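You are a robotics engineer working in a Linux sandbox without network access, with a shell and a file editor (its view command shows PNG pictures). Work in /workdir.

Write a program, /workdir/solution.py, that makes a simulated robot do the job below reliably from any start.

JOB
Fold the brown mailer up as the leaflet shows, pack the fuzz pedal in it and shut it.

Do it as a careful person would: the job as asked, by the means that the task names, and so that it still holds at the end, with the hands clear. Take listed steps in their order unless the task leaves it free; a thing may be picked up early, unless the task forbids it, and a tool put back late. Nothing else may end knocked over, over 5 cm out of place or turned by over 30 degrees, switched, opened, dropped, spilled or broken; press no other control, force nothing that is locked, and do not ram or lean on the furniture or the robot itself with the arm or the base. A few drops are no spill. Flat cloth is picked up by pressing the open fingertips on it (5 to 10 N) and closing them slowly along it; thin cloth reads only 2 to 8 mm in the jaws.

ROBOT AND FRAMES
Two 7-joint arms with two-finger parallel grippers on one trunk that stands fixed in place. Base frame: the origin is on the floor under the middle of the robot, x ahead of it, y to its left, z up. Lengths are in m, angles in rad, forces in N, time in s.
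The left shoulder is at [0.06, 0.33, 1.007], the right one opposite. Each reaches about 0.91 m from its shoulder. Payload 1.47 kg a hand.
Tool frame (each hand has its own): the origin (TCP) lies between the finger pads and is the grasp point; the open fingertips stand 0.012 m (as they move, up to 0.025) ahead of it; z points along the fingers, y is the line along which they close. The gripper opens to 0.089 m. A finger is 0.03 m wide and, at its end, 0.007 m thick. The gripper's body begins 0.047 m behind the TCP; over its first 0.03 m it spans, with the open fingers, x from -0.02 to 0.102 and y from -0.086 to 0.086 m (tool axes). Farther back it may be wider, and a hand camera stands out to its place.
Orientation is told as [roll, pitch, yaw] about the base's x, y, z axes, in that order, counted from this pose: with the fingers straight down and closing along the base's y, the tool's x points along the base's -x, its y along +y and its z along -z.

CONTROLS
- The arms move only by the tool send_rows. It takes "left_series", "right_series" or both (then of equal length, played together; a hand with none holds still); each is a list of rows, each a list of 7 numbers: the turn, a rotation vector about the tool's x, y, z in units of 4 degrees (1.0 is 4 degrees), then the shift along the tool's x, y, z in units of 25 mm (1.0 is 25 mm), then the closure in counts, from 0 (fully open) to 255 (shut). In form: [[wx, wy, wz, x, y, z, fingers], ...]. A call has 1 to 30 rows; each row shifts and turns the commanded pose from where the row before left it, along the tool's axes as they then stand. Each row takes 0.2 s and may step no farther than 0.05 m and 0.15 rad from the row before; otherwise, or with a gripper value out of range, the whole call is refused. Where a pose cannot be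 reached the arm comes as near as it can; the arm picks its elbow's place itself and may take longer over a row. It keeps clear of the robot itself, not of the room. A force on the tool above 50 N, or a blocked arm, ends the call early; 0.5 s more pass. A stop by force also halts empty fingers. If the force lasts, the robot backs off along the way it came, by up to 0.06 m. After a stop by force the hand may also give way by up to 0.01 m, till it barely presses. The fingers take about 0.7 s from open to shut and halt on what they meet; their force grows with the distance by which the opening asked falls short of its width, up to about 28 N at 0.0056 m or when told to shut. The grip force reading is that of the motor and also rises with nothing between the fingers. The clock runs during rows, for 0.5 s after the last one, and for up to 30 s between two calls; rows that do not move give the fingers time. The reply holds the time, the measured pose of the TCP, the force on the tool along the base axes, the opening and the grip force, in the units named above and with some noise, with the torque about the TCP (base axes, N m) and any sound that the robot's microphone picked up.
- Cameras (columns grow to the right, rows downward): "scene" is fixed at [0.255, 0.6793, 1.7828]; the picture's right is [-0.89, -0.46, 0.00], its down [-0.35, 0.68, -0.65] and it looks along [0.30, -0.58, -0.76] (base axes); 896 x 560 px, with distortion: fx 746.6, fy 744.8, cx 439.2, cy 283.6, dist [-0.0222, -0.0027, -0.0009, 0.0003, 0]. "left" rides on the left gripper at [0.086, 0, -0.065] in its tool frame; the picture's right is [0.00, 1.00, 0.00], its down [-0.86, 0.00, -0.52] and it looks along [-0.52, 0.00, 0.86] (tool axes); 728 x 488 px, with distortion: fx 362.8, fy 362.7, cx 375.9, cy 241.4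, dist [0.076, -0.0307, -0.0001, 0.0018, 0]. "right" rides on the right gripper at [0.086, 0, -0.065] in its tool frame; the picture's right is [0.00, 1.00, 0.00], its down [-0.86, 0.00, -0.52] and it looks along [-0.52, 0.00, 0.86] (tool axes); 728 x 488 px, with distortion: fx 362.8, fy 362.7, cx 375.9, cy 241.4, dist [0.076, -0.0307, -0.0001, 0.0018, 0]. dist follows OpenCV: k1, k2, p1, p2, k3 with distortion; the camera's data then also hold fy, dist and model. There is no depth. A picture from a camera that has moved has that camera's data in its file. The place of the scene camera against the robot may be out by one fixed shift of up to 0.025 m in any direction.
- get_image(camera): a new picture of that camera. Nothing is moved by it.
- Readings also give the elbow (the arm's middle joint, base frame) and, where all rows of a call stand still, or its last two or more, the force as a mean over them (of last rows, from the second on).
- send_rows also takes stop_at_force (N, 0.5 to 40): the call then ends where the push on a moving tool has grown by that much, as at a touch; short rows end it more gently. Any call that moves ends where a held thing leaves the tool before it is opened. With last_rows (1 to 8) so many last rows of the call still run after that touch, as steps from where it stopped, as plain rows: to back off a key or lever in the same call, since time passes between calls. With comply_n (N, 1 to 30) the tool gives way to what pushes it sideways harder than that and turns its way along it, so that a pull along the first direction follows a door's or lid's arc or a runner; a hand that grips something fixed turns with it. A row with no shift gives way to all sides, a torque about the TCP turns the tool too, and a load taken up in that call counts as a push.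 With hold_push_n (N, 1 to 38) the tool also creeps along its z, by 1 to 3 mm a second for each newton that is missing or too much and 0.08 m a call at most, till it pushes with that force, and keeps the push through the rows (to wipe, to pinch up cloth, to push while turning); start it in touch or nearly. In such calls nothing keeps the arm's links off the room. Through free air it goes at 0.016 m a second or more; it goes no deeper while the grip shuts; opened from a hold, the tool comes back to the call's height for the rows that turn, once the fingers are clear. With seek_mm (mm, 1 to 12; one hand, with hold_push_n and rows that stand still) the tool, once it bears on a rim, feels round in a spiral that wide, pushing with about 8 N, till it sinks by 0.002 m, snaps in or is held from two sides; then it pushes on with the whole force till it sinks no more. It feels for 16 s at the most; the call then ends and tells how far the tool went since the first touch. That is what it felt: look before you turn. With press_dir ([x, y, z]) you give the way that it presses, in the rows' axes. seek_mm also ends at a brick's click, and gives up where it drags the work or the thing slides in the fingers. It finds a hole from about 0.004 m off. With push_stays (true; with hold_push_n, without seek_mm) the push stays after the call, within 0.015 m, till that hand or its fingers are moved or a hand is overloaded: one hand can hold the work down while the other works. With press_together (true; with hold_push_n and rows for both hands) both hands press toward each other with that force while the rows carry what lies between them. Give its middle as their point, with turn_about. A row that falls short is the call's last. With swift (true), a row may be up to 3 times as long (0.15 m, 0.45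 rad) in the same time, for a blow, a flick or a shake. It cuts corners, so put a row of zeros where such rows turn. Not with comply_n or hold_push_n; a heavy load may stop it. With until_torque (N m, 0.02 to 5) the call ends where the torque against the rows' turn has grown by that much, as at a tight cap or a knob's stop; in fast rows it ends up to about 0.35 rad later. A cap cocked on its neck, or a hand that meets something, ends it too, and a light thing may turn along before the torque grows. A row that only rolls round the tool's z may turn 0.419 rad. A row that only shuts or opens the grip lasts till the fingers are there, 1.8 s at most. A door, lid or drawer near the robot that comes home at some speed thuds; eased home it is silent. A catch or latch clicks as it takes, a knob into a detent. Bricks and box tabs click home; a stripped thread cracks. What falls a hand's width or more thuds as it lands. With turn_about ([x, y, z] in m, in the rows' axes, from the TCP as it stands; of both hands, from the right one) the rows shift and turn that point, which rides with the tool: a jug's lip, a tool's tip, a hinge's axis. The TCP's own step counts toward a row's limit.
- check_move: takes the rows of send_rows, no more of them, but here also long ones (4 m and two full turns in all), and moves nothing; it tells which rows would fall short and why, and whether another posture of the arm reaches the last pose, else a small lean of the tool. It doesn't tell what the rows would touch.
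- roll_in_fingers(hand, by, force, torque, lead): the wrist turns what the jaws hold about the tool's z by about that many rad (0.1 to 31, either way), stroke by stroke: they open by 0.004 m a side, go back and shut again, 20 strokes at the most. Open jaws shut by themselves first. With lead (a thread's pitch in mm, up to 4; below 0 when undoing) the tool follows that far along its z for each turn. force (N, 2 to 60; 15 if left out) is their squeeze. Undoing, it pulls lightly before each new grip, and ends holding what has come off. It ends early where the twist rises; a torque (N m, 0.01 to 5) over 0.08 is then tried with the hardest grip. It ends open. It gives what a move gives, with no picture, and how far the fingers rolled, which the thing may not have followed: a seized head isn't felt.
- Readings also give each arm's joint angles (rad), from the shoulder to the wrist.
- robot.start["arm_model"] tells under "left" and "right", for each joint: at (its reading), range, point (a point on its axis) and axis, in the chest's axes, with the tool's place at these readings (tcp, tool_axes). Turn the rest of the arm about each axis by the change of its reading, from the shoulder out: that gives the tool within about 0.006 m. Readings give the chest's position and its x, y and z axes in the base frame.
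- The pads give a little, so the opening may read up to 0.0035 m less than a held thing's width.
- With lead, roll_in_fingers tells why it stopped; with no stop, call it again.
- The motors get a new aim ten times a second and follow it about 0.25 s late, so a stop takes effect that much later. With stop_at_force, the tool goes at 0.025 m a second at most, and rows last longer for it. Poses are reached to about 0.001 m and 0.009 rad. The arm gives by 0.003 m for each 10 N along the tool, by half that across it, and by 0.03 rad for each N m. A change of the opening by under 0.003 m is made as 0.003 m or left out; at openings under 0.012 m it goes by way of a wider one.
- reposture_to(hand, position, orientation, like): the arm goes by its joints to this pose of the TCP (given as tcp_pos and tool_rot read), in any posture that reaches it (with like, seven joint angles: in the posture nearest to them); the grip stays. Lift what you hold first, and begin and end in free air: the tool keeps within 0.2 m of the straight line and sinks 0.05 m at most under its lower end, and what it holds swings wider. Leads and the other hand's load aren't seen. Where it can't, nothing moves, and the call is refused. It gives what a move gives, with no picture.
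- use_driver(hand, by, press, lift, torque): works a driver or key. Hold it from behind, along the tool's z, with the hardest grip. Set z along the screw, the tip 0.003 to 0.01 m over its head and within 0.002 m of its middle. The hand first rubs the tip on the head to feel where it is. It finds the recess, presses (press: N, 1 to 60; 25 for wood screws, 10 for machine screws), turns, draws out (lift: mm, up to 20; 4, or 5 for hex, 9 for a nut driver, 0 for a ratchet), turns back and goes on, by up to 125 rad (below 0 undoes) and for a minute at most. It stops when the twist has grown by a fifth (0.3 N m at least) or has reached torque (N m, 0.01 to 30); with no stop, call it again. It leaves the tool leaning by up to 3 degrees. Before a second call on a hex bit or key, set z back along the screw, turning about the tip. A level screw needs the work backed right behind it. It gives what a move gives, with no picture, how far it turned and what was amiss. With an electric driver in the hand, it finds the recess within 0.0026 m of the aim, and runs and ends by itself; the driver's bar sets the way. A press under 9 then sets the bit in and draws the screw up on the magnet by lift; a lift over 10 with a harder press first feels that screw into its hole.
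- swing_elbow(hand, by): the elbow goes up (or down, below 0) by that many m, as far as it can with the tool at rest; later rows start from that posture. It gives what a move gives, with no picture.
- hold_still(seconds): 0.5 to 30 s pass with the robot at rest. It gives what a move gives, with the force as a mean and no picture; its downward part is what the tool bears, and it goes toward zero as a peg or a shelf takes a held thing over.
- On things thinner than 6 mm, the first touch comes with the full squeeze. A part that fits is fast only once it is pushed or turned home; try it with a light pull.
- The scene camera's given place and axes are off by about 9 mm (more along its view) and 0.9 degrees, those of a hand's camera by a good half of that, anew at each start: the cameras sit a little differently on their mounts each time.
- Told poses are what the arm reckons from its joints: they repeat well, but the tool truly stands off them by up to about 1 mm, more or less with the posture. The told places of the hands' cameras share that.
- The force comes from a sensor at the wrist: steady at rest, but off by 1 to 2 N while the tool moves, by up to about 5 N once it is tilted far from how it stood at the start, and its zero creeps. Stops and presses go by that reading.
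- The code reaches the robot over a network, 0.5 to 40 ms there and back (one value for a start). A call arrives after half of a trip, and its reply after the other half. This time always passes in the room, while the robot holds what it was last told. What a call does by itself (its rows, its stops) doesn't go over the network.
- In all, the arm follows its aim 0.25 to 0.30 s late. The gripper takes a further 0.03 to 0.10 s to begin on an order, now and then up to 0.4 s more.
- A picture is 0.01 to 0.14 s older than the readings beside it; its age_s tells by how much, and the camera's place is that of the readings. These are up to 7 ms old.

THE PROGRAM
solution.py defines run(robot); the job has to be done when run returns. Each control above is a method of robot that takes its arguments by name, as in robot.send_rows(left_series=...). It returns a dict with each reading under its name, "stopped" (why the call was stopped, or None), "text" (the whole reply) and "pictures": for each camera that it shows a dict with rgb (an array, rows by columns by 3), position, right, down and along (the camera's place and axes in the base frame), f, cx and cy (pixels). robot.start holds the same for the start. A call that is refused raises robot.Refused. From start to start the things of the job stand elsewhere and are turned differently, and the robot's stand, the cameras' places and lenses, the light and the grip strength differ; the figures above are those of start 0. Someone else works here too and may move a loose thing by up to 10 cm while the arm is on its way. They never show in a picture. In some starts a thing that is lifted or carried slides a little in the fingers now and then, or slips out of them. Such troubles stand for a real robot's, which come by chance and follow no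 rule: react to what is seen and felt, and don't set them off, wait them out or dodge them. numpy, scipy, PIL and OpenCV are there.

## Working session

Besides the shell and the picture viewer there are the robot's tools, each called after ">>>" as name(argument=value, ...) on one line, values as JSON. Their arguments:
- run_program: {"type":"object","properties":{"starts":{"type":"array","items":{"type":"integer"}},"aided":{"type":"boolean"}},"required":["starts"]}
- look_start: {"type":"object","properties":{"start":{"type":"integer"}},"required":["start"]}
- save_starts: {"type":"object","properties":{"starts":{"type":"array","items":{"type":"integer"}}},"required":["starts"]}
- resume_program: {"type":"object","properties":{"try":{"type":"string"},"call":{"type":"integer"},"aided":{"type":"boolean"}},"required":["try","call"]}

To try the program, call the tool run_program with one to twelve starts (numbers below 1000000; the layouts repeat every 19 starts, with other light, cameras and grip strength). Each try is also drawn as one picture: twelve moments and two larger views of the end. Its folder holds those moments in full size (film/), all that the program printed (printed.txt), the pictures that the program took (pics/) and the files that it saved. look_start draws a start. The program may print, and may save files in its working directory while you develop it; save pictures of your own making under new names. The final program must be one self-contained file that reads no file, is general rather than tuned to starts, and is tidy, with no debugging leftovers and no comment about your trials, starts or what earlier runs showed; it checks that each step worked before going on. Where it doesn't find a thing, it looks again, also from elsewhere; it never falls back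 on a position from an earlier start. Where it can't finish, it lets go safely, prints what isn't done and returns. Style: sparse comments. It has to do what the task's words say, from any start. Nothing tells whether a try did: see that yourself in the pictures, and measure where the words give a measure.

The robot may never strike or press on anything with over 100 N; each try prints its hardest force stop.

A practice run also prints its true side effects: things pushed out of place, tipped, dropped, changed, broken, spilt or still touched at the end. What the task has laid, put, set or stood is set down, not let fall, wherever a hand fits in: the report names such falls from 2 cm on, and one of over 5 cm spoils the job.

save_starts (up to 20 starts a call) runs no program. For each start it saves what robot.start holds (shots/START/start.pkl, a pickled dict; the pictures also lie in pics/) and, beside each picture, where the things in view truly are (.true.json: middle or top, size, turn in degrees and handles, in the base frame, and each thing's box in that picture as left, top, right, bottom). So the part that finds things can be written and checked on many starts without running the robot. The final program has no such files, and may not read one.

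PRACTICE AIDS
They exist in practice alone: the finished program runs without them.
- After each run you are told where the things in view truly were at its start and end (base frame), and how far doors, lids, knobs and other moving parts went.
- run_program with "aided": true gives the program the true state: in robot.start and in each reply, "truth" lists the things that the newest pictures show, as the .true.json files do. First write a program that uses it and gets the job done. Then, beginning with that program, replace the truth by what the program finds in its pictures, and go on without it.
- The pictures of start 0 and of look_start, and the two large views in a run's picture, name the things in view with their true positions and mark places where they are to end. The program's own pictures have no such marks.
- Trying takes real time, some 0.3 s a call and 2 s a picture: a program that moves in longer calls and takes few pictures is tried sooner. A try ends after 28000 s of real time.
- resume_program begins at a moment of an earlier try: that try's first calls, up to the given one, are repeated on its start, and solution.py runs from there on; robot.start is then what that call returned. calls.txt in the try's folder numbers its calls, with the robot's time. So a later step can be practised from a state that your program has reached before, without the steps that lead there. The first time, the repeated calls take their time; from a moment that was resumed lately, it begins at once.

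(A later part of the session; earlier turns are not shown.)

```bash
cd /workdir && sed -n 360,700p src/d_job.py
```

```text
    def lay_out(self):
        """Slides the blank to the table's edge, lid away from the robot, and gauges the cameras on it."""
        self.survey()
        self.square_up(3)
        if not self.eyes.calibrated:
            shots = []
            for side in HAND:
                self.home(-side)
                self.home(side, 90)
                for camera in (-side * X, Y, side * X):
                    shots += self.shot(side, self.box.tool(vec(0, 30, 255) + 50 * camera, lean(0, 0, camera), OPEN))
            self.eyes.calibrate(shots)
            self.eyes.find_pedal(shots)
        if not self.eyes.calibrated:
            raise Trouble("the cameras' views of the blank don't agree")
        self.square_up(1)
        self.home(LEFT)
        self.home(RIGHT, 270)

    def crease_back(self, side):
        """The front is lifted from the table's edge while the back wall is held down, so the lid ends raised."""
        if not self.in_place(1.4):
            self.lay_out()
        self.pin(-30, 78, lean(-35, 18, Y))
        self.see(side)
        if not self.in_place(1.4):
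            raise Trouble('the blank has been moved')
        bot, box, R = self.bot, self.box, lean(0, -30, X)

        def pose(a):
            return box.tool(behind(vec(0, 44, 1.5), -Y, Z, 143.5, a, R, 16), R)

        self.reach(side, pose(-4), back=45, via=[box.tool((20, -70, 130), lean(0, -10, X))])
        bot.move(side, *map(pose, range(0, 91, 5)), speed=0.1, rest=2)
        bot.move(side, *map(pose, range(85, 29, -5)), speed=0.15)
        R = lean(20, 0, X)
        bot.move(side, box.tool((0, -115, 90), lean(0, -20, X)), box.tool((20, -100, 150), lean(10, -5, X)),
                 box.tool((70, -10, 150), R))
        self.release()
        bot.move(side, box.tool((45, 18, 60), R))
        self.press(side, 45, 18, R, deep=4)
        self.pin(-45, 20, lean(-40, 0, -Y))
        self.let_up(side)

    def fold_front(self, side):
        self.pin(-45, 20, lean(-40, 0, -Y))
        bot, box, start = self.bot, self.box, round(self.fold['front'])

        def pose(a):
            R = lean(np.interp(a, [80, 110], [0, 10]), np.interp(a, [80, 110], [-30, -25]), X)
            return box.tool(behind(vec(15, -44, 1.5), -Y, Z, 55.5, a, R, 14), R)

        self.reach(side, pose(start - 10), back=45, via=[box.tool((35, -70, 130), lean(0, -10, X))])
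        bot.move(side, *map(pose, range(start - 5, 146, 5)), pose(150), speed=0.06, rest=2)
        bot.move(side, *map(pose, range(145, 59, -10)), speed=0.1)
        self.withdraw(side, 20, via=[box.tool((40, -80, 130), lean(10, -10, X))])

    def fold_back(self, side):
        self.pin(-120, -5, lean(-40, 0, -Y))
        self.see(side)
        bot, box, R, start = self.bot, self.box, lean(25, 0, X), round(self.fold['back'])

        def pose(a):
            return box.tool(behind(vec(0, 44, 1.5), Y, Z, 186, a, R, 22), R)

        first = pose(start - 6)
        clear = first[0] + 0.015 * box.R[:, 1], *first[1:]
        self.reach(side, first, back=0, via=[backed(clear, 70), clear])
        bot.move(side, *map(pose, range(start, 146, 5)), pose(148), speed=0.1, rest=2)
        bot.move(side, *map(pose, range(140, 59, -10)), speed=0.15)
        self.withdraw(side, 60)

    def fold_ears(self, side):
        self.begin(side)
        box, R = self.box, lean(52 * side, 0, -Y)
        for end, wall in ((-1, 'front'), (1, 'back')):
            hinge, out, inward = vec(72 * side, end * (44 + 15 * cos(self.fold[wall])), 15), side * X, -end * Y

            def pose(a):
                along, back = out * cos(a) + inward * sin(a), out * sin(a) - inward * cos(a)
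                radius = np.interp(a, [30, 80], [34, 27])
                return box.tool(hinge + radius * along + back * (1.5 - (FINGER[:48] @ R.T @ back).min()), R)

            self.reach(side, pose(-20))
            self.bot.move(side, *map(pose, range(-15, 151, 5)), speed=0.06, rest=2)
            self.bot.move(side, *map(pose, range(150, 69, -10)), speed=0.1)
            self.withdraw(side, 60)

    def roll(self, side):
        """The holding hand tilts the box, a finger gets under the side flap and rolls it over the ears."""
        self.begin(side)
        bot, box, rolled = self.bot, self.box, self.fold['outer wall', -side] > 60
        far = 77 if rolled else 194
        lifted = self.held.moved((0, 0, 2), turn(Y, -side * np.degrees(np.arcsin(50 / (far + 194)))), (-side * far, 0, 0))

        def pose(a):
            R = lean(side * np.interp(a, [40, 90], [35, 20]), 0, -Y)
            return box.tool(behind(vec(75.5 * side, 0, 1.5), side * X, Z, 119, a, R, np.interp(a, [20, 60], [28, 20])), R)

        def jaws(u, z, width):
            return box.tool(((u + width / 2) * side, -3, z), lean(0, -12, -Y), width)

        def top(z):
            return box.tool((72 * side, 0, z), lean(15 * side, -5, -Y))

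        self.reach(side, box.tool((222 * side, 0, 14), lean(35 * side, 0, -Y)))
        bot.move(-side, self.wall_pose(-side, box=lifted), speed=0.05, rest=2)
        bot.move(side, pose(20), speed=0.08)
        bot.move(-side, self.wall_pose(-side), speed=0.04, rest=1)
        bot.move(side, *map(pose, range(25, 61, 5)), speed=0.08)
        self.wall = self.fold['front'] = 90
        bot.move(-side, self.wall_pose(-side), speed=0.03, rate=0.3)
        bot.move(side, *map(pose, range(65, 96, 5)), speed=0.08, rest=1)
        bot.move(side, box.tool((62 * side, -3, 100), lean(15 * side, -12, -Y)), jaws(45, 88, 0), speed=0.05)
        bot.move(side, *[jaws(45, 88, w) for w in range(5, 51, 5)], rest=2)
        bot.move(side, jaws(38, 72, 50), jaws(38, 57, 50), jaws(40, 45, 50), jaws(42, 35, 48), speed=0.03, rest=1)
        bot.move(side, jaws(48, 25, 38), jaws(56, 22, 26), jaws(62, 22, 16), jaws(72.5, 22, 0), speed=0.012, rest=4)
        width = bot.width(side)
        bot.move(side, jaws(60, 22, 25), rest=3)
        bot.move(side, jaws(60, 72, 25), speed=0.1)
        if not 7 < width < 11.5:
            raise Trouble(f'the {HAND[side]} wall is not rolled over')
        for z in (51, 49, 47):
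            bot.move(side, top(72), speed=0.1, rest=3)
            bot.move(side, top(z), speed=0.02, rest=2)
            if bot.clicks > rolled:
                self.withdraw(side, 40)
                self.fold.update(self.rolled(side))
                return self.see(side)
        raise Trouble("the wall's tab has not clicked into its slot")

    def rolled(self, side):
        return {(name, side): 88 for name in ('outer wall', 'wall top', 'inner wall')}

    def square_back(self, side):
        self.begin(side)
        box, R = self.box, lean(25 * side, 0, side * X)

        def pose(a):
            return box.tool(behind(vec(25 * side, 44, 1.5), Y, Z, 186, a, R, 22), R)

        start = round(min(self.fold['back'] + self.fold['lid'], 80))
        self.reach(side, pose(start - 12), via=[box.tool((150 * side, 150, 215), R)])
        self.bot.move(side, *map(pose, range(start - 10, 98, 5)), pose(100), speed=0.06, rest=2)
        self.bot.move(side, *map(pose, range(95, 69, -5)), speed=0.1)
        self.withdraw(side, 50)

    def open_lid(self, side):
        self.begin(side)
        box = self.box

        def pose(a):
            R = lean(20 * side, np.interp(a, [0, 60], [-15, -5]), -Y)
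            length = np.interp(a, [20, 60], [131, 105])
            return box.tool(behind(LID_HINGE + 25 * side * X, -Y, Z, length, 90 + a, R, 20), R)

        self.reach(side, pose(-25), back=30)
        self.bot.move(side, *map(pose, range(-20, 91, 5)), speed=0.08, rest=2)
        self.bot.move(side, *map(pose, range(90, 29, -10)), speed=0.1)
        self.withdraw(side, 60)

    def pedal_inside(self):
        offset, angle = self.box.local(self.eyes.pedal.origin), wrap(2 * (self.eyes.pedal.yaw - self.box.yaw)) / 2
        return abs(offset[0]) < 20 and abs(offset[1]) + abs(angle) * 0.8 < 18

    def pack(self):
        self.release()
        side = RIGHT if self.box.local(self.eyes.pedal.origin)[0] > -60 else LEFT
        self.home(-side)
        self.home(side)
        pitch, roll = self.pick(side)
        if pitch or roll:
            self.carry(side, *self.beside(side, pitch))
            self.move_pedal(side, self.box.moved((160 * side, 10, 0), turn(Z, 30 * side)), pitch)
            self.pick(side)

        def over(z):
            return self.box.tool((0, -2, z), lean(0, 0, side * X), 43)

        if not self.in_box(self.bot.tip(side)):
            self.carry(side, *self.beside(side, 0), self.box.tool((160 * side, -2, 30), lean(0, 0, side * X), 43))
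        self.carry(side, raised(self.bot.aim[side], 85 - self.box.local(self.bot.tip(side))[2]))
        for _ in range(4):
            box = self.box
            self.carry(side, over(85), rest=2)
            if self.eyes.find_mailer([self.eyes.shoot(side)]) and norm(self.box.origin - box.origin) < 0.01:
                if not self.carry(side, over(78), over(24), speed=0.025, touch=5):
                    break
                self.carry(side, raised(self.bot.aim[side], 85 - self.box.local(self.bot.tip(side))[2]))
        else:
            self.carry(side, self.box.tool((160 * side, -2, 85), lean(0, 0, side * X), 43))
            raise Trouble("the pedal won't go into the box")
        self.set_down(side, over(12))
        self.bot.move(side, self.parked(side, *self.bot.aim[side][1:]))
        self.packed = self.eyes.find_pedal(self.see(side)) and self.pedal_inside()
        if not self.packed:
            raise Trouble("the pedal doesn't lie in the box")

    def beside(self, side, pitch):
        """The way of the pedal round the open lid."""
        u, v, _ = self.box.local(self.bot.tip(side))
        R = turn(Z, 30 * side) @ lean(-pitch * side, 0, side * X)
        return [self.box.tool((max(u * side, 165) * side, v, 30), R, 43), self.box.tool((165 * side, 10, 30), R, 43)]

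    def fold_tuck(self, side):
        self.begin(side)
        bot, box, lid, start = self.bot, self.box, self.fold['lid'], round(self.fold['tuck'])

        def pose(a, width=0):
            along = upward(lid + a)
            return box.tool(LID_HINGE + 85 * upward(lid) + 27 * along + 44 * side * X, axes(-side * X, -along), width)

        self.reach(side, pose(start, 44), back=60, then=[pose(55), pose(105)])
        bot.move(side, pose(start), speed=0.02, rest=4)
        bot.move(side, *map(pose, range(start + 5, 103, 5)), pose(105), rate=0.5, rest=2)
        bot.move(side, *map(pose, range(95, 54, -10)))
        bot.grip(side, 24)
        self.withdraw(side, 70)

    def fold_wing(self, side):
        """A fingertip pushes the wing up, then the jaws press it flat against the lid."""
        self.begin(side)
        bot, box, lid, out = self.bot, self.box, self.fold['lid'], side * X

        def place(give):
            along, inward = upward(lid + give), upward(lid + give + 90)
            return LID_HINGE + 64.5 * out + 36 * along, inward, axes(-sin(80) * out - cos(80) * along, along)

        def push(a):
            hinge, inward, R = place(np.interp(a, [0, 20, 50, 85], [0, 24, 24, 12]))
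            back = out * sin(a) - inward * cos(a)
            edge = hinge + 28 * (out * cos(a) + inward * sin(a))
            return box.tool(edge + back * (1.5 - (FINGER[:48] @ R.T @ back).min()), R)

        def jaws(a, width=None):
            hinge, inward, R = place(np.interp(a, [85, 120], [12, 0]))
            front = 28 * sin(a) - 1.5 * cos(a)
            width = front + np.interp(a, [120, 150], [22, 1.5]) if width is None else width
            return box.tool(hinge + (28 * cos(a) + 1.5 * sin(a) + 2) * out + (front - width / 2) * inward, R, width)

        self.reach(side, push(-25), back=40)
        bot.move(side, *map(push, range(-20, 86, 5)), speed=0.06)
        bot.move(side, *[jaws(85, w) for w in range(0, 50, 5)], jaws(85), rest=2)
        bot.move(side, *map(jaws, range(90, 171, 5)), speed=0.02, rest=2)
        bot.move(side, (*jaws(176)[:2], 0), speed=0.02, rest=4)
        bot.move(side, *map(jaws, range(160, 74, -10)), speed=0.04)
        self.withdraw(side, 50)

    def shut(self, side):
        """The rear finger brings the lid down, while the front one keeps the tuck flap bent in."""
        self.release()
        self.see(side)
        bot, hold = self.bot, lean(-14, 0, -X)
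        self.reach(LEFT, self.box.tool((-82, -2, 75), hold, 56))
        bot.move(LEFT, self.box.tool((-82, -2, 50), hold, 56), speed=0.02, rest=2)
        box, start = self.box, min(round(self.fold['lid']), 45)

        def jaws(rear, across, width):
            R = turn(across, -12) @ axes(np.cross(X, across), X)
            return box.tool(rear + across * width / 2 + 25 * X - 15 * R[:, 0], R, width)

        def pushing(lid, tilt, width):
            across = upward(90 + tilt)
            if lid < 10:
                return jaws(LID_HINGE + 85 * upward(lid) + 11 * upward(180 + tilt) - 1.5 * across, across, width)
            outer = upward(lid - 90)
            rear = LID_HINGE + np.interp(lid, [10, 45], [74, 63]) * upward(lid) + 1.5 * outer
            return jaws(rear + outer * max(0, 6 * across @ outer), across, width)

        def tucking(lid, tuck, radius):
            rear = LID_HINGE + 63 * upward(lid) + 1.5 * upward(lid - 90)
            front = LID_HINGE + 85 * upward(lid) + radius * upward(lid + tuck) + 1.5 * upward(lid + tuck - 90)
            return jaws(rear, unit(front - rear), norm(front - rear))

        self.reach(side, pushing(start - 10, 0, np.interp(start, [0, 35], [62, 86])), back=70)
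        bot.move(side, *[pushing(a, 0, np.interp(a, [0, 35], [62, 76])) for a in range(start, 46, 5)], speed=0.08)
        bot.move(side, tucking(47, 40, 42), speed=0.03, rest=2)
        bot.move(side, *[tucking(47, a, np.interp(a, [60, 116], [38, 28])) for a in range(48, 117, 4)], speed=0.02, rest=3)
        bot.move(side, *[tucking(a, 116, np.interp(a, [47, 67], [28, 21])) for a in range(49, 68, 2)], speed=0.02, rest=1)
        bot.move(side, pushing(68, 20, 44), speed=0.02, rest=2)
        bot.move(side, *[pushing(a, np.interp(a, [68, 85], [20, 0]), 44) for a in range(70, 97, 2)], speed=0.02, rest=3)
        bot.move(side, raised(bot.aim[side], 25), speed=0.02)
        self.withdraw(side, 50)
        self.let_up(LEFT)

    def attempt(self, what, step, side=None, changes=None):
        """Runs a step till it ends without trouble. The creases that it changes are looked at before it starts anew."""
        for again in range(3):
            try:
                if again and changes:
                    self.see(side, {name: self.fold[name] for name in ('front', 'back', 'lid')} | changes)
                return step(side) if side else step()
            except self.troubles as trouble:
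                print(f'Could not yet {what}: {trouble}')
                self.let_go()
        raise Trouble(f'could not {what}')

    def crease(self, what, step, side, expected, slack):
        """Runs a folding step till the pictures show its creases at their expected angles, less the slack."""
        def done():
            return all((self.fold[name] - angle) * np.sign(angle) > -slack for name, angle in expected.items())

        def checked(side):
            for _ in range(2):
                if not done():
                    before = {name: self.fold[name] for name in expected}
                    step(side)
                    self.fold.update(expected)
                    self.see(side, before)
            if not done():
                raise Trouble("the crease doesn't hold")

        self.attempt(what, checked, side, expected)

    def make_tray(self):
        self.crease('raise the lid', self.crease_back, RIGHT, {'back': 37}, 15)
        self.crease('fold up the front wall', self.fold_front, RIGHT, {'front': 74}, 12)
        self.crease('fold up the back wall', self.fold_back, RIGHT, {'back': 69}, 11)
        for side in (LEFT, RIGHT):
            ears = {('front ear', side): 76, ('back ear', side): 76}
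            self.crease(f'fold in the {HAND[side]} ears', self.fold_ears, side, ears, 18)
        for side in (RIGHT, LEFT):
            self.attempt(f'roll over the {HAND[side]} wall', self.roll, side, self.rolled(side))
        self.crease('square the back wall', self.square_back, LEFT, {'back': 90}, 5)
        self.crease('bend back the lid', self.open_lid, LEFT, {'lid': -43}, 8)

    def close(self):
        self.crease('fold the tuck flap', self.fold_tuck, LEFT, {'tuck': 53}, 13)
        for side in (LEFT, RIGHT):
            self.crease(f'fold the {HAND[side]} wing of the lid', self.fold_wing, side, {('wing', side): 95}, 10)
        self.crease('shut the lid', self.shut, RIGHT, {'lid': 91, 'tuck': 90}, 6)

    def work(self):
        self.attempt("slide the blank to the table's edge", self.lay_out)
        self.make_tray()
        self.attempt('pack the pedal', self.pack)
        self.close()
```

```bash
cd /workdir && cat src/b_see.py src/c_eyes.py
```

```text
def both_sides(half):
    return half + [(-u, v) for u, v in half[::-1]]


def slab(outline, height):
    """Lower and upper rim of a flat piece, with a point every few mm."""
    corners = np.array(outline, float)
    rim = np.vstack([np.linspace(a, b, int(norm(b - a) / 5) + 1, endpoint=False)
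                     for a, b in zip(corners, np.roll(corners, -1, 0))])
    return np.array([np.c_[rim, np.full(len(rim), z)] for z in (0, height)])


def blank_panels():
    """For each panel: the one it hangs on, its crease (point, direction) and its shape on the flat blank, in mm.
    The first axis runs to the right, the second toward the lid."""
    panels = {
        'floor': (None, (0, 0), X, both_sides([(75.5, -44), (75.5, 44)])),
        'front': ('floor', (0, -44), -X, both_sides([(4, -89.8), (8.7, -93.5), (10.7, -99.7), (73.3, -99.7), (73.3, -44)])),
        'back': ('floor', (0, 44), X, both_sides([(73.3, 44), (73.3, 99)])),
        'lid': ('back', (0, 99), X, both_sides([(66, 99), (66, 184)])),
        'tuck': ('lid', (0, 184), X, both_sides([(60.7, 184), (60.7, 212), (58.5, 220.5), (53, 227.6), (46, 231.7), (38, 233.3)]))}
    ear = [(72.3, 47.5), (113.1, 47.5), (113.1, 81.4), (87, 97), (72.3, 97.8)]
    right = {
        'outer wall': ('floor', 75.5, [(75.5, -46.1), (131, -46.1), (131, 46.1), (75.5, 46.1)]),
        'wall top': ('outer wall', 131, [(131, -44), (137.2, -44), (137.2, 44), (131, 44)]),
        'inner wall': ('wall top', 137.2, [(137.2, -41.7), (191.4, -39.1), (191.4, -10), (194, -8), (194, 8),
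                                           (191.4, 10), (191.4, 39.1), (137.2, 41.7)]),
        'front ear': ('front', 72.3, [(u, -v) for u, v in ear]),
        'back ear': ('back', 72.3, ear),
        'wing': ('lid', 64.5, [(64.5, 101), (76, 103.9), (87, 109.8), (97, 118.3), (105, 128.4), (111.3, 139),
                               (111.3, 162), (64.5, 178.7)])}
    for side in HAND:
        for name, (parent, crease, outline) in right.items():
            panels[name, side] = ((parent, side) if parent in right else parent, (side * crease, 0), -side * Y,
                                  [(side * u, v) for u, v in outline])
    return {name: (parent, vec(*point, 1.5), axis, slab(outline, 3)) for name, (parent, point, axis, outline) in panels.items()}


PANELS = blank_panels()
CREASES = list(PANELS)[1:]
PEDAL = slab(both_sides([(43, -21.5), (45, -19.5), (45, 19.5), (43, 21.5)]), 21).reshape(-1, 3)
PEDAL_ON_ITS_SIDE = PEDAL * (1, 21 / 43, 43 / 21)
CARD_TONE = 0.76


def frame_of(state):
    return Frame((state['x'], state['y'], state['z']), turn(Z, state['yaw']))


def mailer_shape(state):
    frames, shape = {None: frame_of(state)}, []
    for name, (parent, point, axis, rims) in PANELS.items():
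        frames[name] = frames[parent].moved((0, 0, 0), turn(axis, state.get(name, 0)), point)
        shape.append(frames[name].at(rims))
    return shape


def sample(image, at, outside=0):
    at = np.clip(at, -9, 9999).astype(np.float32)
    return cv2.remap(image, at[..., 0], at[..., 1], cv2.INTER_LINEAR, borderValue=outside)


class Shot:
    """A picture of a hand's camera, with white as 1. The errors of the camera's mount are part of a state."""

    def __init__(self, side, picture, white):
        self.side, self.picture = side, picture
        rgb = np.float32(picture['rgb'] / white)
        fine = cv2.GaussianBlur(rgb, (0, 0), 0.6)
        self.red, self.rest = fine[..., 0], fine[..., 1:].mean(2)
        self.rgb = cv2.GaussianBlur(rgb, (0, 0), 1.0) + 0.01
        r, g, b = np.moveaxis(self.rgb, 2, 0)
        self.tone = (g + b) / (2 * r)
        self.orange = np.float32((g < 0.76 * r) & (r - g > 1.3 * (g - b)) & (r - g < 3.2 * (g - b)) & (r > 0.25))
        self.blue = np.float32((b > 1.3 * r) & (b > 1.08 * g) & (b > 0.25))
        self.brown = np.float32((g > 0.76 * r) & (self.tone < CARD_TONE + 0.05) & (g > b) & (r > 0.15))
        self.votes = self.brown - ((self.tone > 0.94) & (b > 0.3))

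    def camera(self, state):
        error = np.array([state[self.side, i] for i in range(6)])
        R = np.column_stack([self.picture[name] for name in ('right', 'down', 'along')])
        return self.picture['position'] + R @ error[:3], R @ spin(error[3:])

    def project(self, points, state):
        picture, (position, R) = self.picture, self.camera(state)
        x, y, z = np.moveaxis((points - position) @ R, -1, 0)
        x, y = (np.clip(a / np.maximum(z, 0.01), -1.4, 1.4) for a in (x, y))
        k1, k2, p1, p2, k3 = picture['dist']
        r2 = np.minimum(x * x + y * y, 2)
        scale = 1 + r2 * (k1 + r2 * (k2 + r2 * k3))
        u, v = x * scale + 2 * p1 * x * y + p2 * (r2 + 2 * x * x), y * scale + p1 * (r2 + 2 * y * y) + 2 * p2 * x * y
        return np.stack([picture['f'] * u + picture['cx'], picture['fy'] * v + picture['cy']], -1)

    def cover(self, shape, state):
        mask = np.zeros(self.red.shape, np.uint8)
        for rims in shape:
            low, high = self.project(rims, state)
            for t in np.linspace(0, 1, int(np.clip(np.abs(high - low).max(), 2, 40))):
                cv2.fillPoly(mask, [np.int32(8 * (low + t * (high - low)))], 1, shift=3)
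        return mask

    def conflict(self, shape, state):
        """How much mat shows inside the shape, and how much card just outside it."""
        mask = self.cover(shape, state)
        inner, near, far = cv2.erode(mask, np.ones((5, 5))), *(cv2.dilate(mask, np.ones((n, n))) for n in (7, 27))
        return ((self.blue * inner).sum() + (self.brown * (far - near)).sum()) / ((far - near).sum() + 1)

    def edges(self, shape, state, reach):
        """Points of the shape's outline, their outward directions, and how far out the picture has that edge."""
        mask = self.cover(shape, state)
        own = (mask > 0) & (np.abs(self.tone - CARD_TONE) < 0.12)
        if own.sum() < 200:
            return np.zeros((3, 0), int), np.zeros((0, 2)), np.zeros(0)
        level, contrast = np.median(self.red[own]), self.rest - np.median(self.tone[own]) * self.red
        starts = np.cumsum([0] + [rims.shape[1] for rims in shape])
        first = np.arange(starts[-1])
        second = first + 1
        second[starts[1:] - 1] = starts[:-1]
        at = self.project(np.concatenate(shape, 1), state)
        along = (at[:, second] - at[:, first]).mean(0)
        long = np.linalg.norm(along, axis=1) > 1.2
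        first, second, along = (np.concatenate([a[long], b[long]]) for a, b in ((first, first), (second, second), (along, -along)))
        out = along[:, ::-1] * (1, -1) / np.linalg.norm(along, axis=1)[:, None]
        rim = ((at[1, first] - at[0, first]) * out).sum(1) > 0
        points = np.array([rim, first, second])
        middle = (at[points[0], first] + at[points[0], second]) / 2
        free = sample(mask, middle[:, None] + out[:, None] * vec(2, 3.5, 5)[:, None], 1).max(1) == 0
        points, out, middle = points[:, free], out[free], middle[free]
        if not free.any():
            return points, out, np.zeros(0)
        steps = np.arange(-reach - 2.5, reach + 2.6, 0.5)
        line = sample(contrast, middle[:, None] + out[:, None] * steps[:, None], np.nan)
        line = np.lib.stride_tricks.sliding_window_view(line, 11, axis=1)
        inner, outer = line[..., 0], line[..., -1]
        good = (outer > 0.12 * level) & (np.abs(inner) < 0.35 * outer)
        score = np.where(good, (line[..., 6] - line[..., 4]) / (1 + (steps[5:-5] / reach) ** 2), 0)
        best = score.argmax(1)
        line = line[np.arange(len(best)), best]
        share = (line - line[:, :1]) / np.maximum(line[:, -1:] - line[:, :1], 1e-3)
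        offset = steps[5:-5][best] + 2.75 - 0.5 * share.sum(1)
        return points, out, np.where(score.max(1) > 0.02 * level, offset, np.nan)


def fit(shots, state, spread):
    """Fits the mailer's outline to the pictures by the values named in spread. Also gives the share of it that then agrees."""
    state, names, sigma = dict(state), list(spread), np.array(list(spread.values()), float)
    prior = np.array([state[name] for name in names])

    def across(state):
        points, parts = np.concatenate(mailer_shape(state), 1), []
        for shot, ((rim, first, second), out, _) in zip(shots, found):
            parts.append((shot.project((points[rim, first] + points[rim, second]) / 2, state) * out).sum(1))
        return np.concatenate(parts)[seen]

    for reach in (16, 10, 6, 4, 3, 3):
        shape = mailer_shape(state)
        found = [shot.edges(shape, state, reach) for shot in shots]
        offset = np.concatenate([edge[2] for edge in found])
        seen = np.isfinite(offset)
        now, offset = across(state), offset[seen]
        J = np.column_stack([(across({**state, name: state[name] + 0.01 * s}) - now) * 100 for name, s in zip(names, sigma)])
        drift, step = (np.array([state[name] for name in names]) - prior) / sigma, np.zeros(len(names))
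        for _ in range(6):
            weight = 0.4 / (1 + ((offset - J @ step) / (reach / 4)) ** 2) ** 2
            step = np.linalg.solve(J.T * weight @ J + np.eye(len(names)), J.T * weight @ offset - drift)
        state.update(zip(names, prior + (drift + step) * sigma))
    return state, (np.abs(offset - J @ step) < 1.2).sum() / (len(seen) + 30)


MOUNTS = {(side, i): 0.005 if i < 3 else 0.01 for side in HAND for i in range(6)}
PLACE = {'x': 0.01, 'y': 0.01, 'yaw': 3}


class Eyes:
    """Keeps what is known of the mailer (its place and the angles of its creases), the pedal and the table."""

    def __init__(self, robot):
        self.robot, self.white, self.calibrated = robot, {}, False
        # The table's height starts as a guess: it is fitted to the pictures and then felt.
        self.state = {'x': 0.55, 'y': 0.05, 'z': 0.73, 'yaw': 0, **dict.fromkeys([*CREASES, *MOUNTS], 0)}
        self.pedal = self.mat = self.edge = None

    def shoot(self, side):
        picture = self.robot.get_image(camera=HAND[side])['pictures'][HAND[side]]
        if side not in self.white:
            rgb = cv2.GaussianBlur(np.float32(picture['rgb']), (0, 0), 1.0)
            self.white[side] = np.median(rgb[rgb.min(2) >= np.percentile(rgb.min(2), 93)], 0)
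        return Shot(side, picture, self.white[side])

    def from_above(self, shots, name, grid):
        return np.array([sample(getattr(shot, name), shot.project(grid, self.state)) for shot in shots])

    def search(self, shots, radius):
        """The likeliest places of the mailer, folded as it is, within this radius of where it was."""
        shape = mailer_shape({**self.state, 'x': 0, 'y': 0, 'yaw': 0})
        points = np.concatenate([0.8 * rims[1] + 0.2 * rims[1].mean(0) for rims in shape])[::8]
        votes = [cv2.GaussianBlur(shot.votes, (0, 0), 3) for shot in shots]

        def ranked(x, y, yaws, radius, step):
            steps = np.arange(-radius, radius + step / 2, step)
            spots, rows = plane(x + steps, y + steps, 0).reshape(-1, 3), []
            for yaw in yaws:
                cloud = spots[:, None] + points @ turn(Z, yaw).T
                score = sum(sample(v, shot.project(cloud, self.state)).sum(1) for shot, v in zip(shots, votes))
                rows.append((score.max(), *spots[score.argmax(), :2], yaw))
            return sorted(rows, reverse=True)

        rough = ranked(self.state['x'], self.state['y'], range(0, 360, 10), radius, 0.02)[:6]
        fine = [ranked(x, y, yaw + np.arange(-6, 7, 3), 0.02, 0.005)[0] for _, x, y, yaw in rough]
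        return [{**self.state, 'x': x, 'y': y, 'yaw': wrap(yaw)} for _, x, y, yaw in fine]

    def settle(self, shots, state, doubt, spread):
        """Fits the mailer from this state on, trying all angles for the creases in doubt. Gives quality and state."""
        def score(name, angle):
            shape = mailer_shape({**state, name: angle})
            return sum((shot.cover(shape, state) * shot.votes).sum() for shot in shots) - 10 * abs(angle - state[name])

        spread = {**PLACE, **spread, **dict.fromkeys(doubt, 6)}
        state, agree = fit(shots, state, spread)
        for name in 2 * list(doubt):
            angle = max(range(-60 if name == 'lid' else 0, 97, 6), key=lambda a: score(name, a))
            if score(name, angle) > score(name, state[name]) + 150:
                state, agree = fit(shots, {**state, name: angle}, spread)
        conflict = np.mean([shot.conflict(mailer_shape(state), state) for shot in shots])
        return agree * max(0, 1 - 4 * conflict), state

    def find_mailer(self, shots, doubt=(), radius=0.14):
        """Updates the state. Creases in doubt come with another angle to try. Returns whether the pictures agree."""
        spread = {name: 3 if self.state[name] else 0.5 for name in CREASES}
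        if not self.calibrated:
            self.state.update(dict.fromkeys(MOUNTS, 0))
            spread.update(MOUNTS, z=0.0002 if self.mat else 0.02)
        fits = [self.settle(shots, self.state, doubt, spread)] if self.mat else []
        if doubt and fits[0][0] < 0.45:
            fits.append(self.settle(shots, {**self.state, **doubt}, doubt, spread))
        if max((quality for quality, _ in fits), default=0) < 0.35:
            fits += [self.settle(shots, state, doubt, spread) for state in self.search(shots, radius)]
        quality, state = max(fits, key=lambda f: f[0])
        if quality > 0.2:
            self.state.update({name: value for name, value in state.items() if self.state[name] or name not in CREASES or name in doubt})
        return quality > 0.2

    def calibrate(self, shots):
        """Finds the errors of the cameras' mounts from views of the blank from several sides."""
        state, agree = fit(shots, self.state, {**PLACE, **MOUNTS})
        self.calibrated = max(shot.conflict(mailer_shape(state), state) for shot in shots) < 0.06 and agree > 0.4
        if self.calibrated:
            self.state.update(state)
            self.find_edge(shots)

    def find_mat(self, shots):
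        xs, ys = (self.state[name] + np.arange(-0.6, 0.6, 0.002) for name in 'xy')
        grid = plane(xs, ys, self.state['z'])
        blue = cv2.morphologyEx(np.uint8(self.from_above(shots, 'blue', grid).max(0) > 0.5), cv2.MORPH_OPEN, np.ones((5, 5)))
        both = blue.copy()
        for rims in mailer_shape(self.state):
            cv2.fillPoly(both, [np.int32((rims[0, :, 1::-1] - (ys[0], xs[0])) / 0.002)], 1)
        labels = cv2.connectedComponents(cv2.dilate(both, np.ones((5, 5))))[1]
        spots = grid[(labels == labels[300, 300]) & (blue > 0), :2]
        if len(spots) > 10000:
            self.mat = np.percentile(spots, [0.1, 99.9], axis=0).tolist()
        return self.mat and self.find_edge(shots)

    def find_edge(self, shots):
        """The table's near edge is where the pale strip in front of the mat ends."""
        (front, right), (_, left) = self.mat
        xs = front + 0.01 - np.arange(0, 0.1, 0.0005)
        rgb = self.from_above(shots, 'rgb', plane(xs, np.arange(right, left, 0.004), self.state['z'] - 0.002))
        seen = (rgb.max(3) > 0).sum((0, 2))
        pale = ((rgb.min(3) > 0.55) & (rgb.min(3) > 0.88 * rgb.max(3))).sum((0, 2)) / (seen + 10)
        end = np.argmax((pale < pale[:60].max() / 2) & (np.arange(len(xs)) > pale[:60].argmax()))
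        if pale[:60].max() > 0.1 and end and seen[end:end + 6].min() > 20:
            self.edge = float(xs[end])
        return self.edge

    def find_pedal(self, shots):
        """Fits the pedal's body to the extents of an orange blob. Returns whether it was seen."""
        (front, right), (back, left) = self.mat
        table = self.state['z']
        grid = plane(np.arange(front - 0.08, back + 0.12, 0.0015), np.arange(right - 0.08, left + 0.08, 0.0015), table + 0.02)
        around = np.array([(cos(a), sin(a), 0) for a in range(0, 360, 10)]).T

        def misfit(place, body, eye, extents):
            rays = Frame((*place[:2], table), turn(Z, place[2])).at(body) - eye
            return 1000 * (((eye + rays * (table + 0.02 - eye[2]) / rays[:, 2:]) @ around).max(0) - extents)

        fits = []
        for shot, orange in zip(shots, self.from_above(shots, 'orange', grid)):
            mask = cv2.morphologyEx(np.uint8(orange > 0.5), cv2.MORPH_OPEN, np.ones((3, 3)))
            count, labels = cv2.connectedComponents(cv2.morphologyEx(mask, cv2.MORPH_CLOSE, np.ones((5, 5))))
            for label in np.flatnonzero(np.bincount(labels.ravel(), minlength=count) > 500)[1:]:
                blob, eye = grid[labels == label], shot.camera(self.state)[0]
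                (x, y), (a, b), yaw = cv2.minAreaRect(np.float32(blob[:, :2]))
                for body, handicap in ((PEDAL, 0), (PEDAL_ON_ITS_SIDE, 1)):
                    found = least_squares(misfit, (x, y, yaw + 90 * (b > a)), x_scale=(0.001, 0.001, 1), loss='soft_l1',
                                          args=(body, eye, (blob @ around).max(0)))
                    fits.append((np.abs(found.fun).mean() + handicap, *found.x))
        error, x, y, yaw = min(fits, default=[np.inf] * 4)
        if error < 4:
            self.pedal = Frame((x, y, table), turn(Z, yaw))
        return error < 4
```

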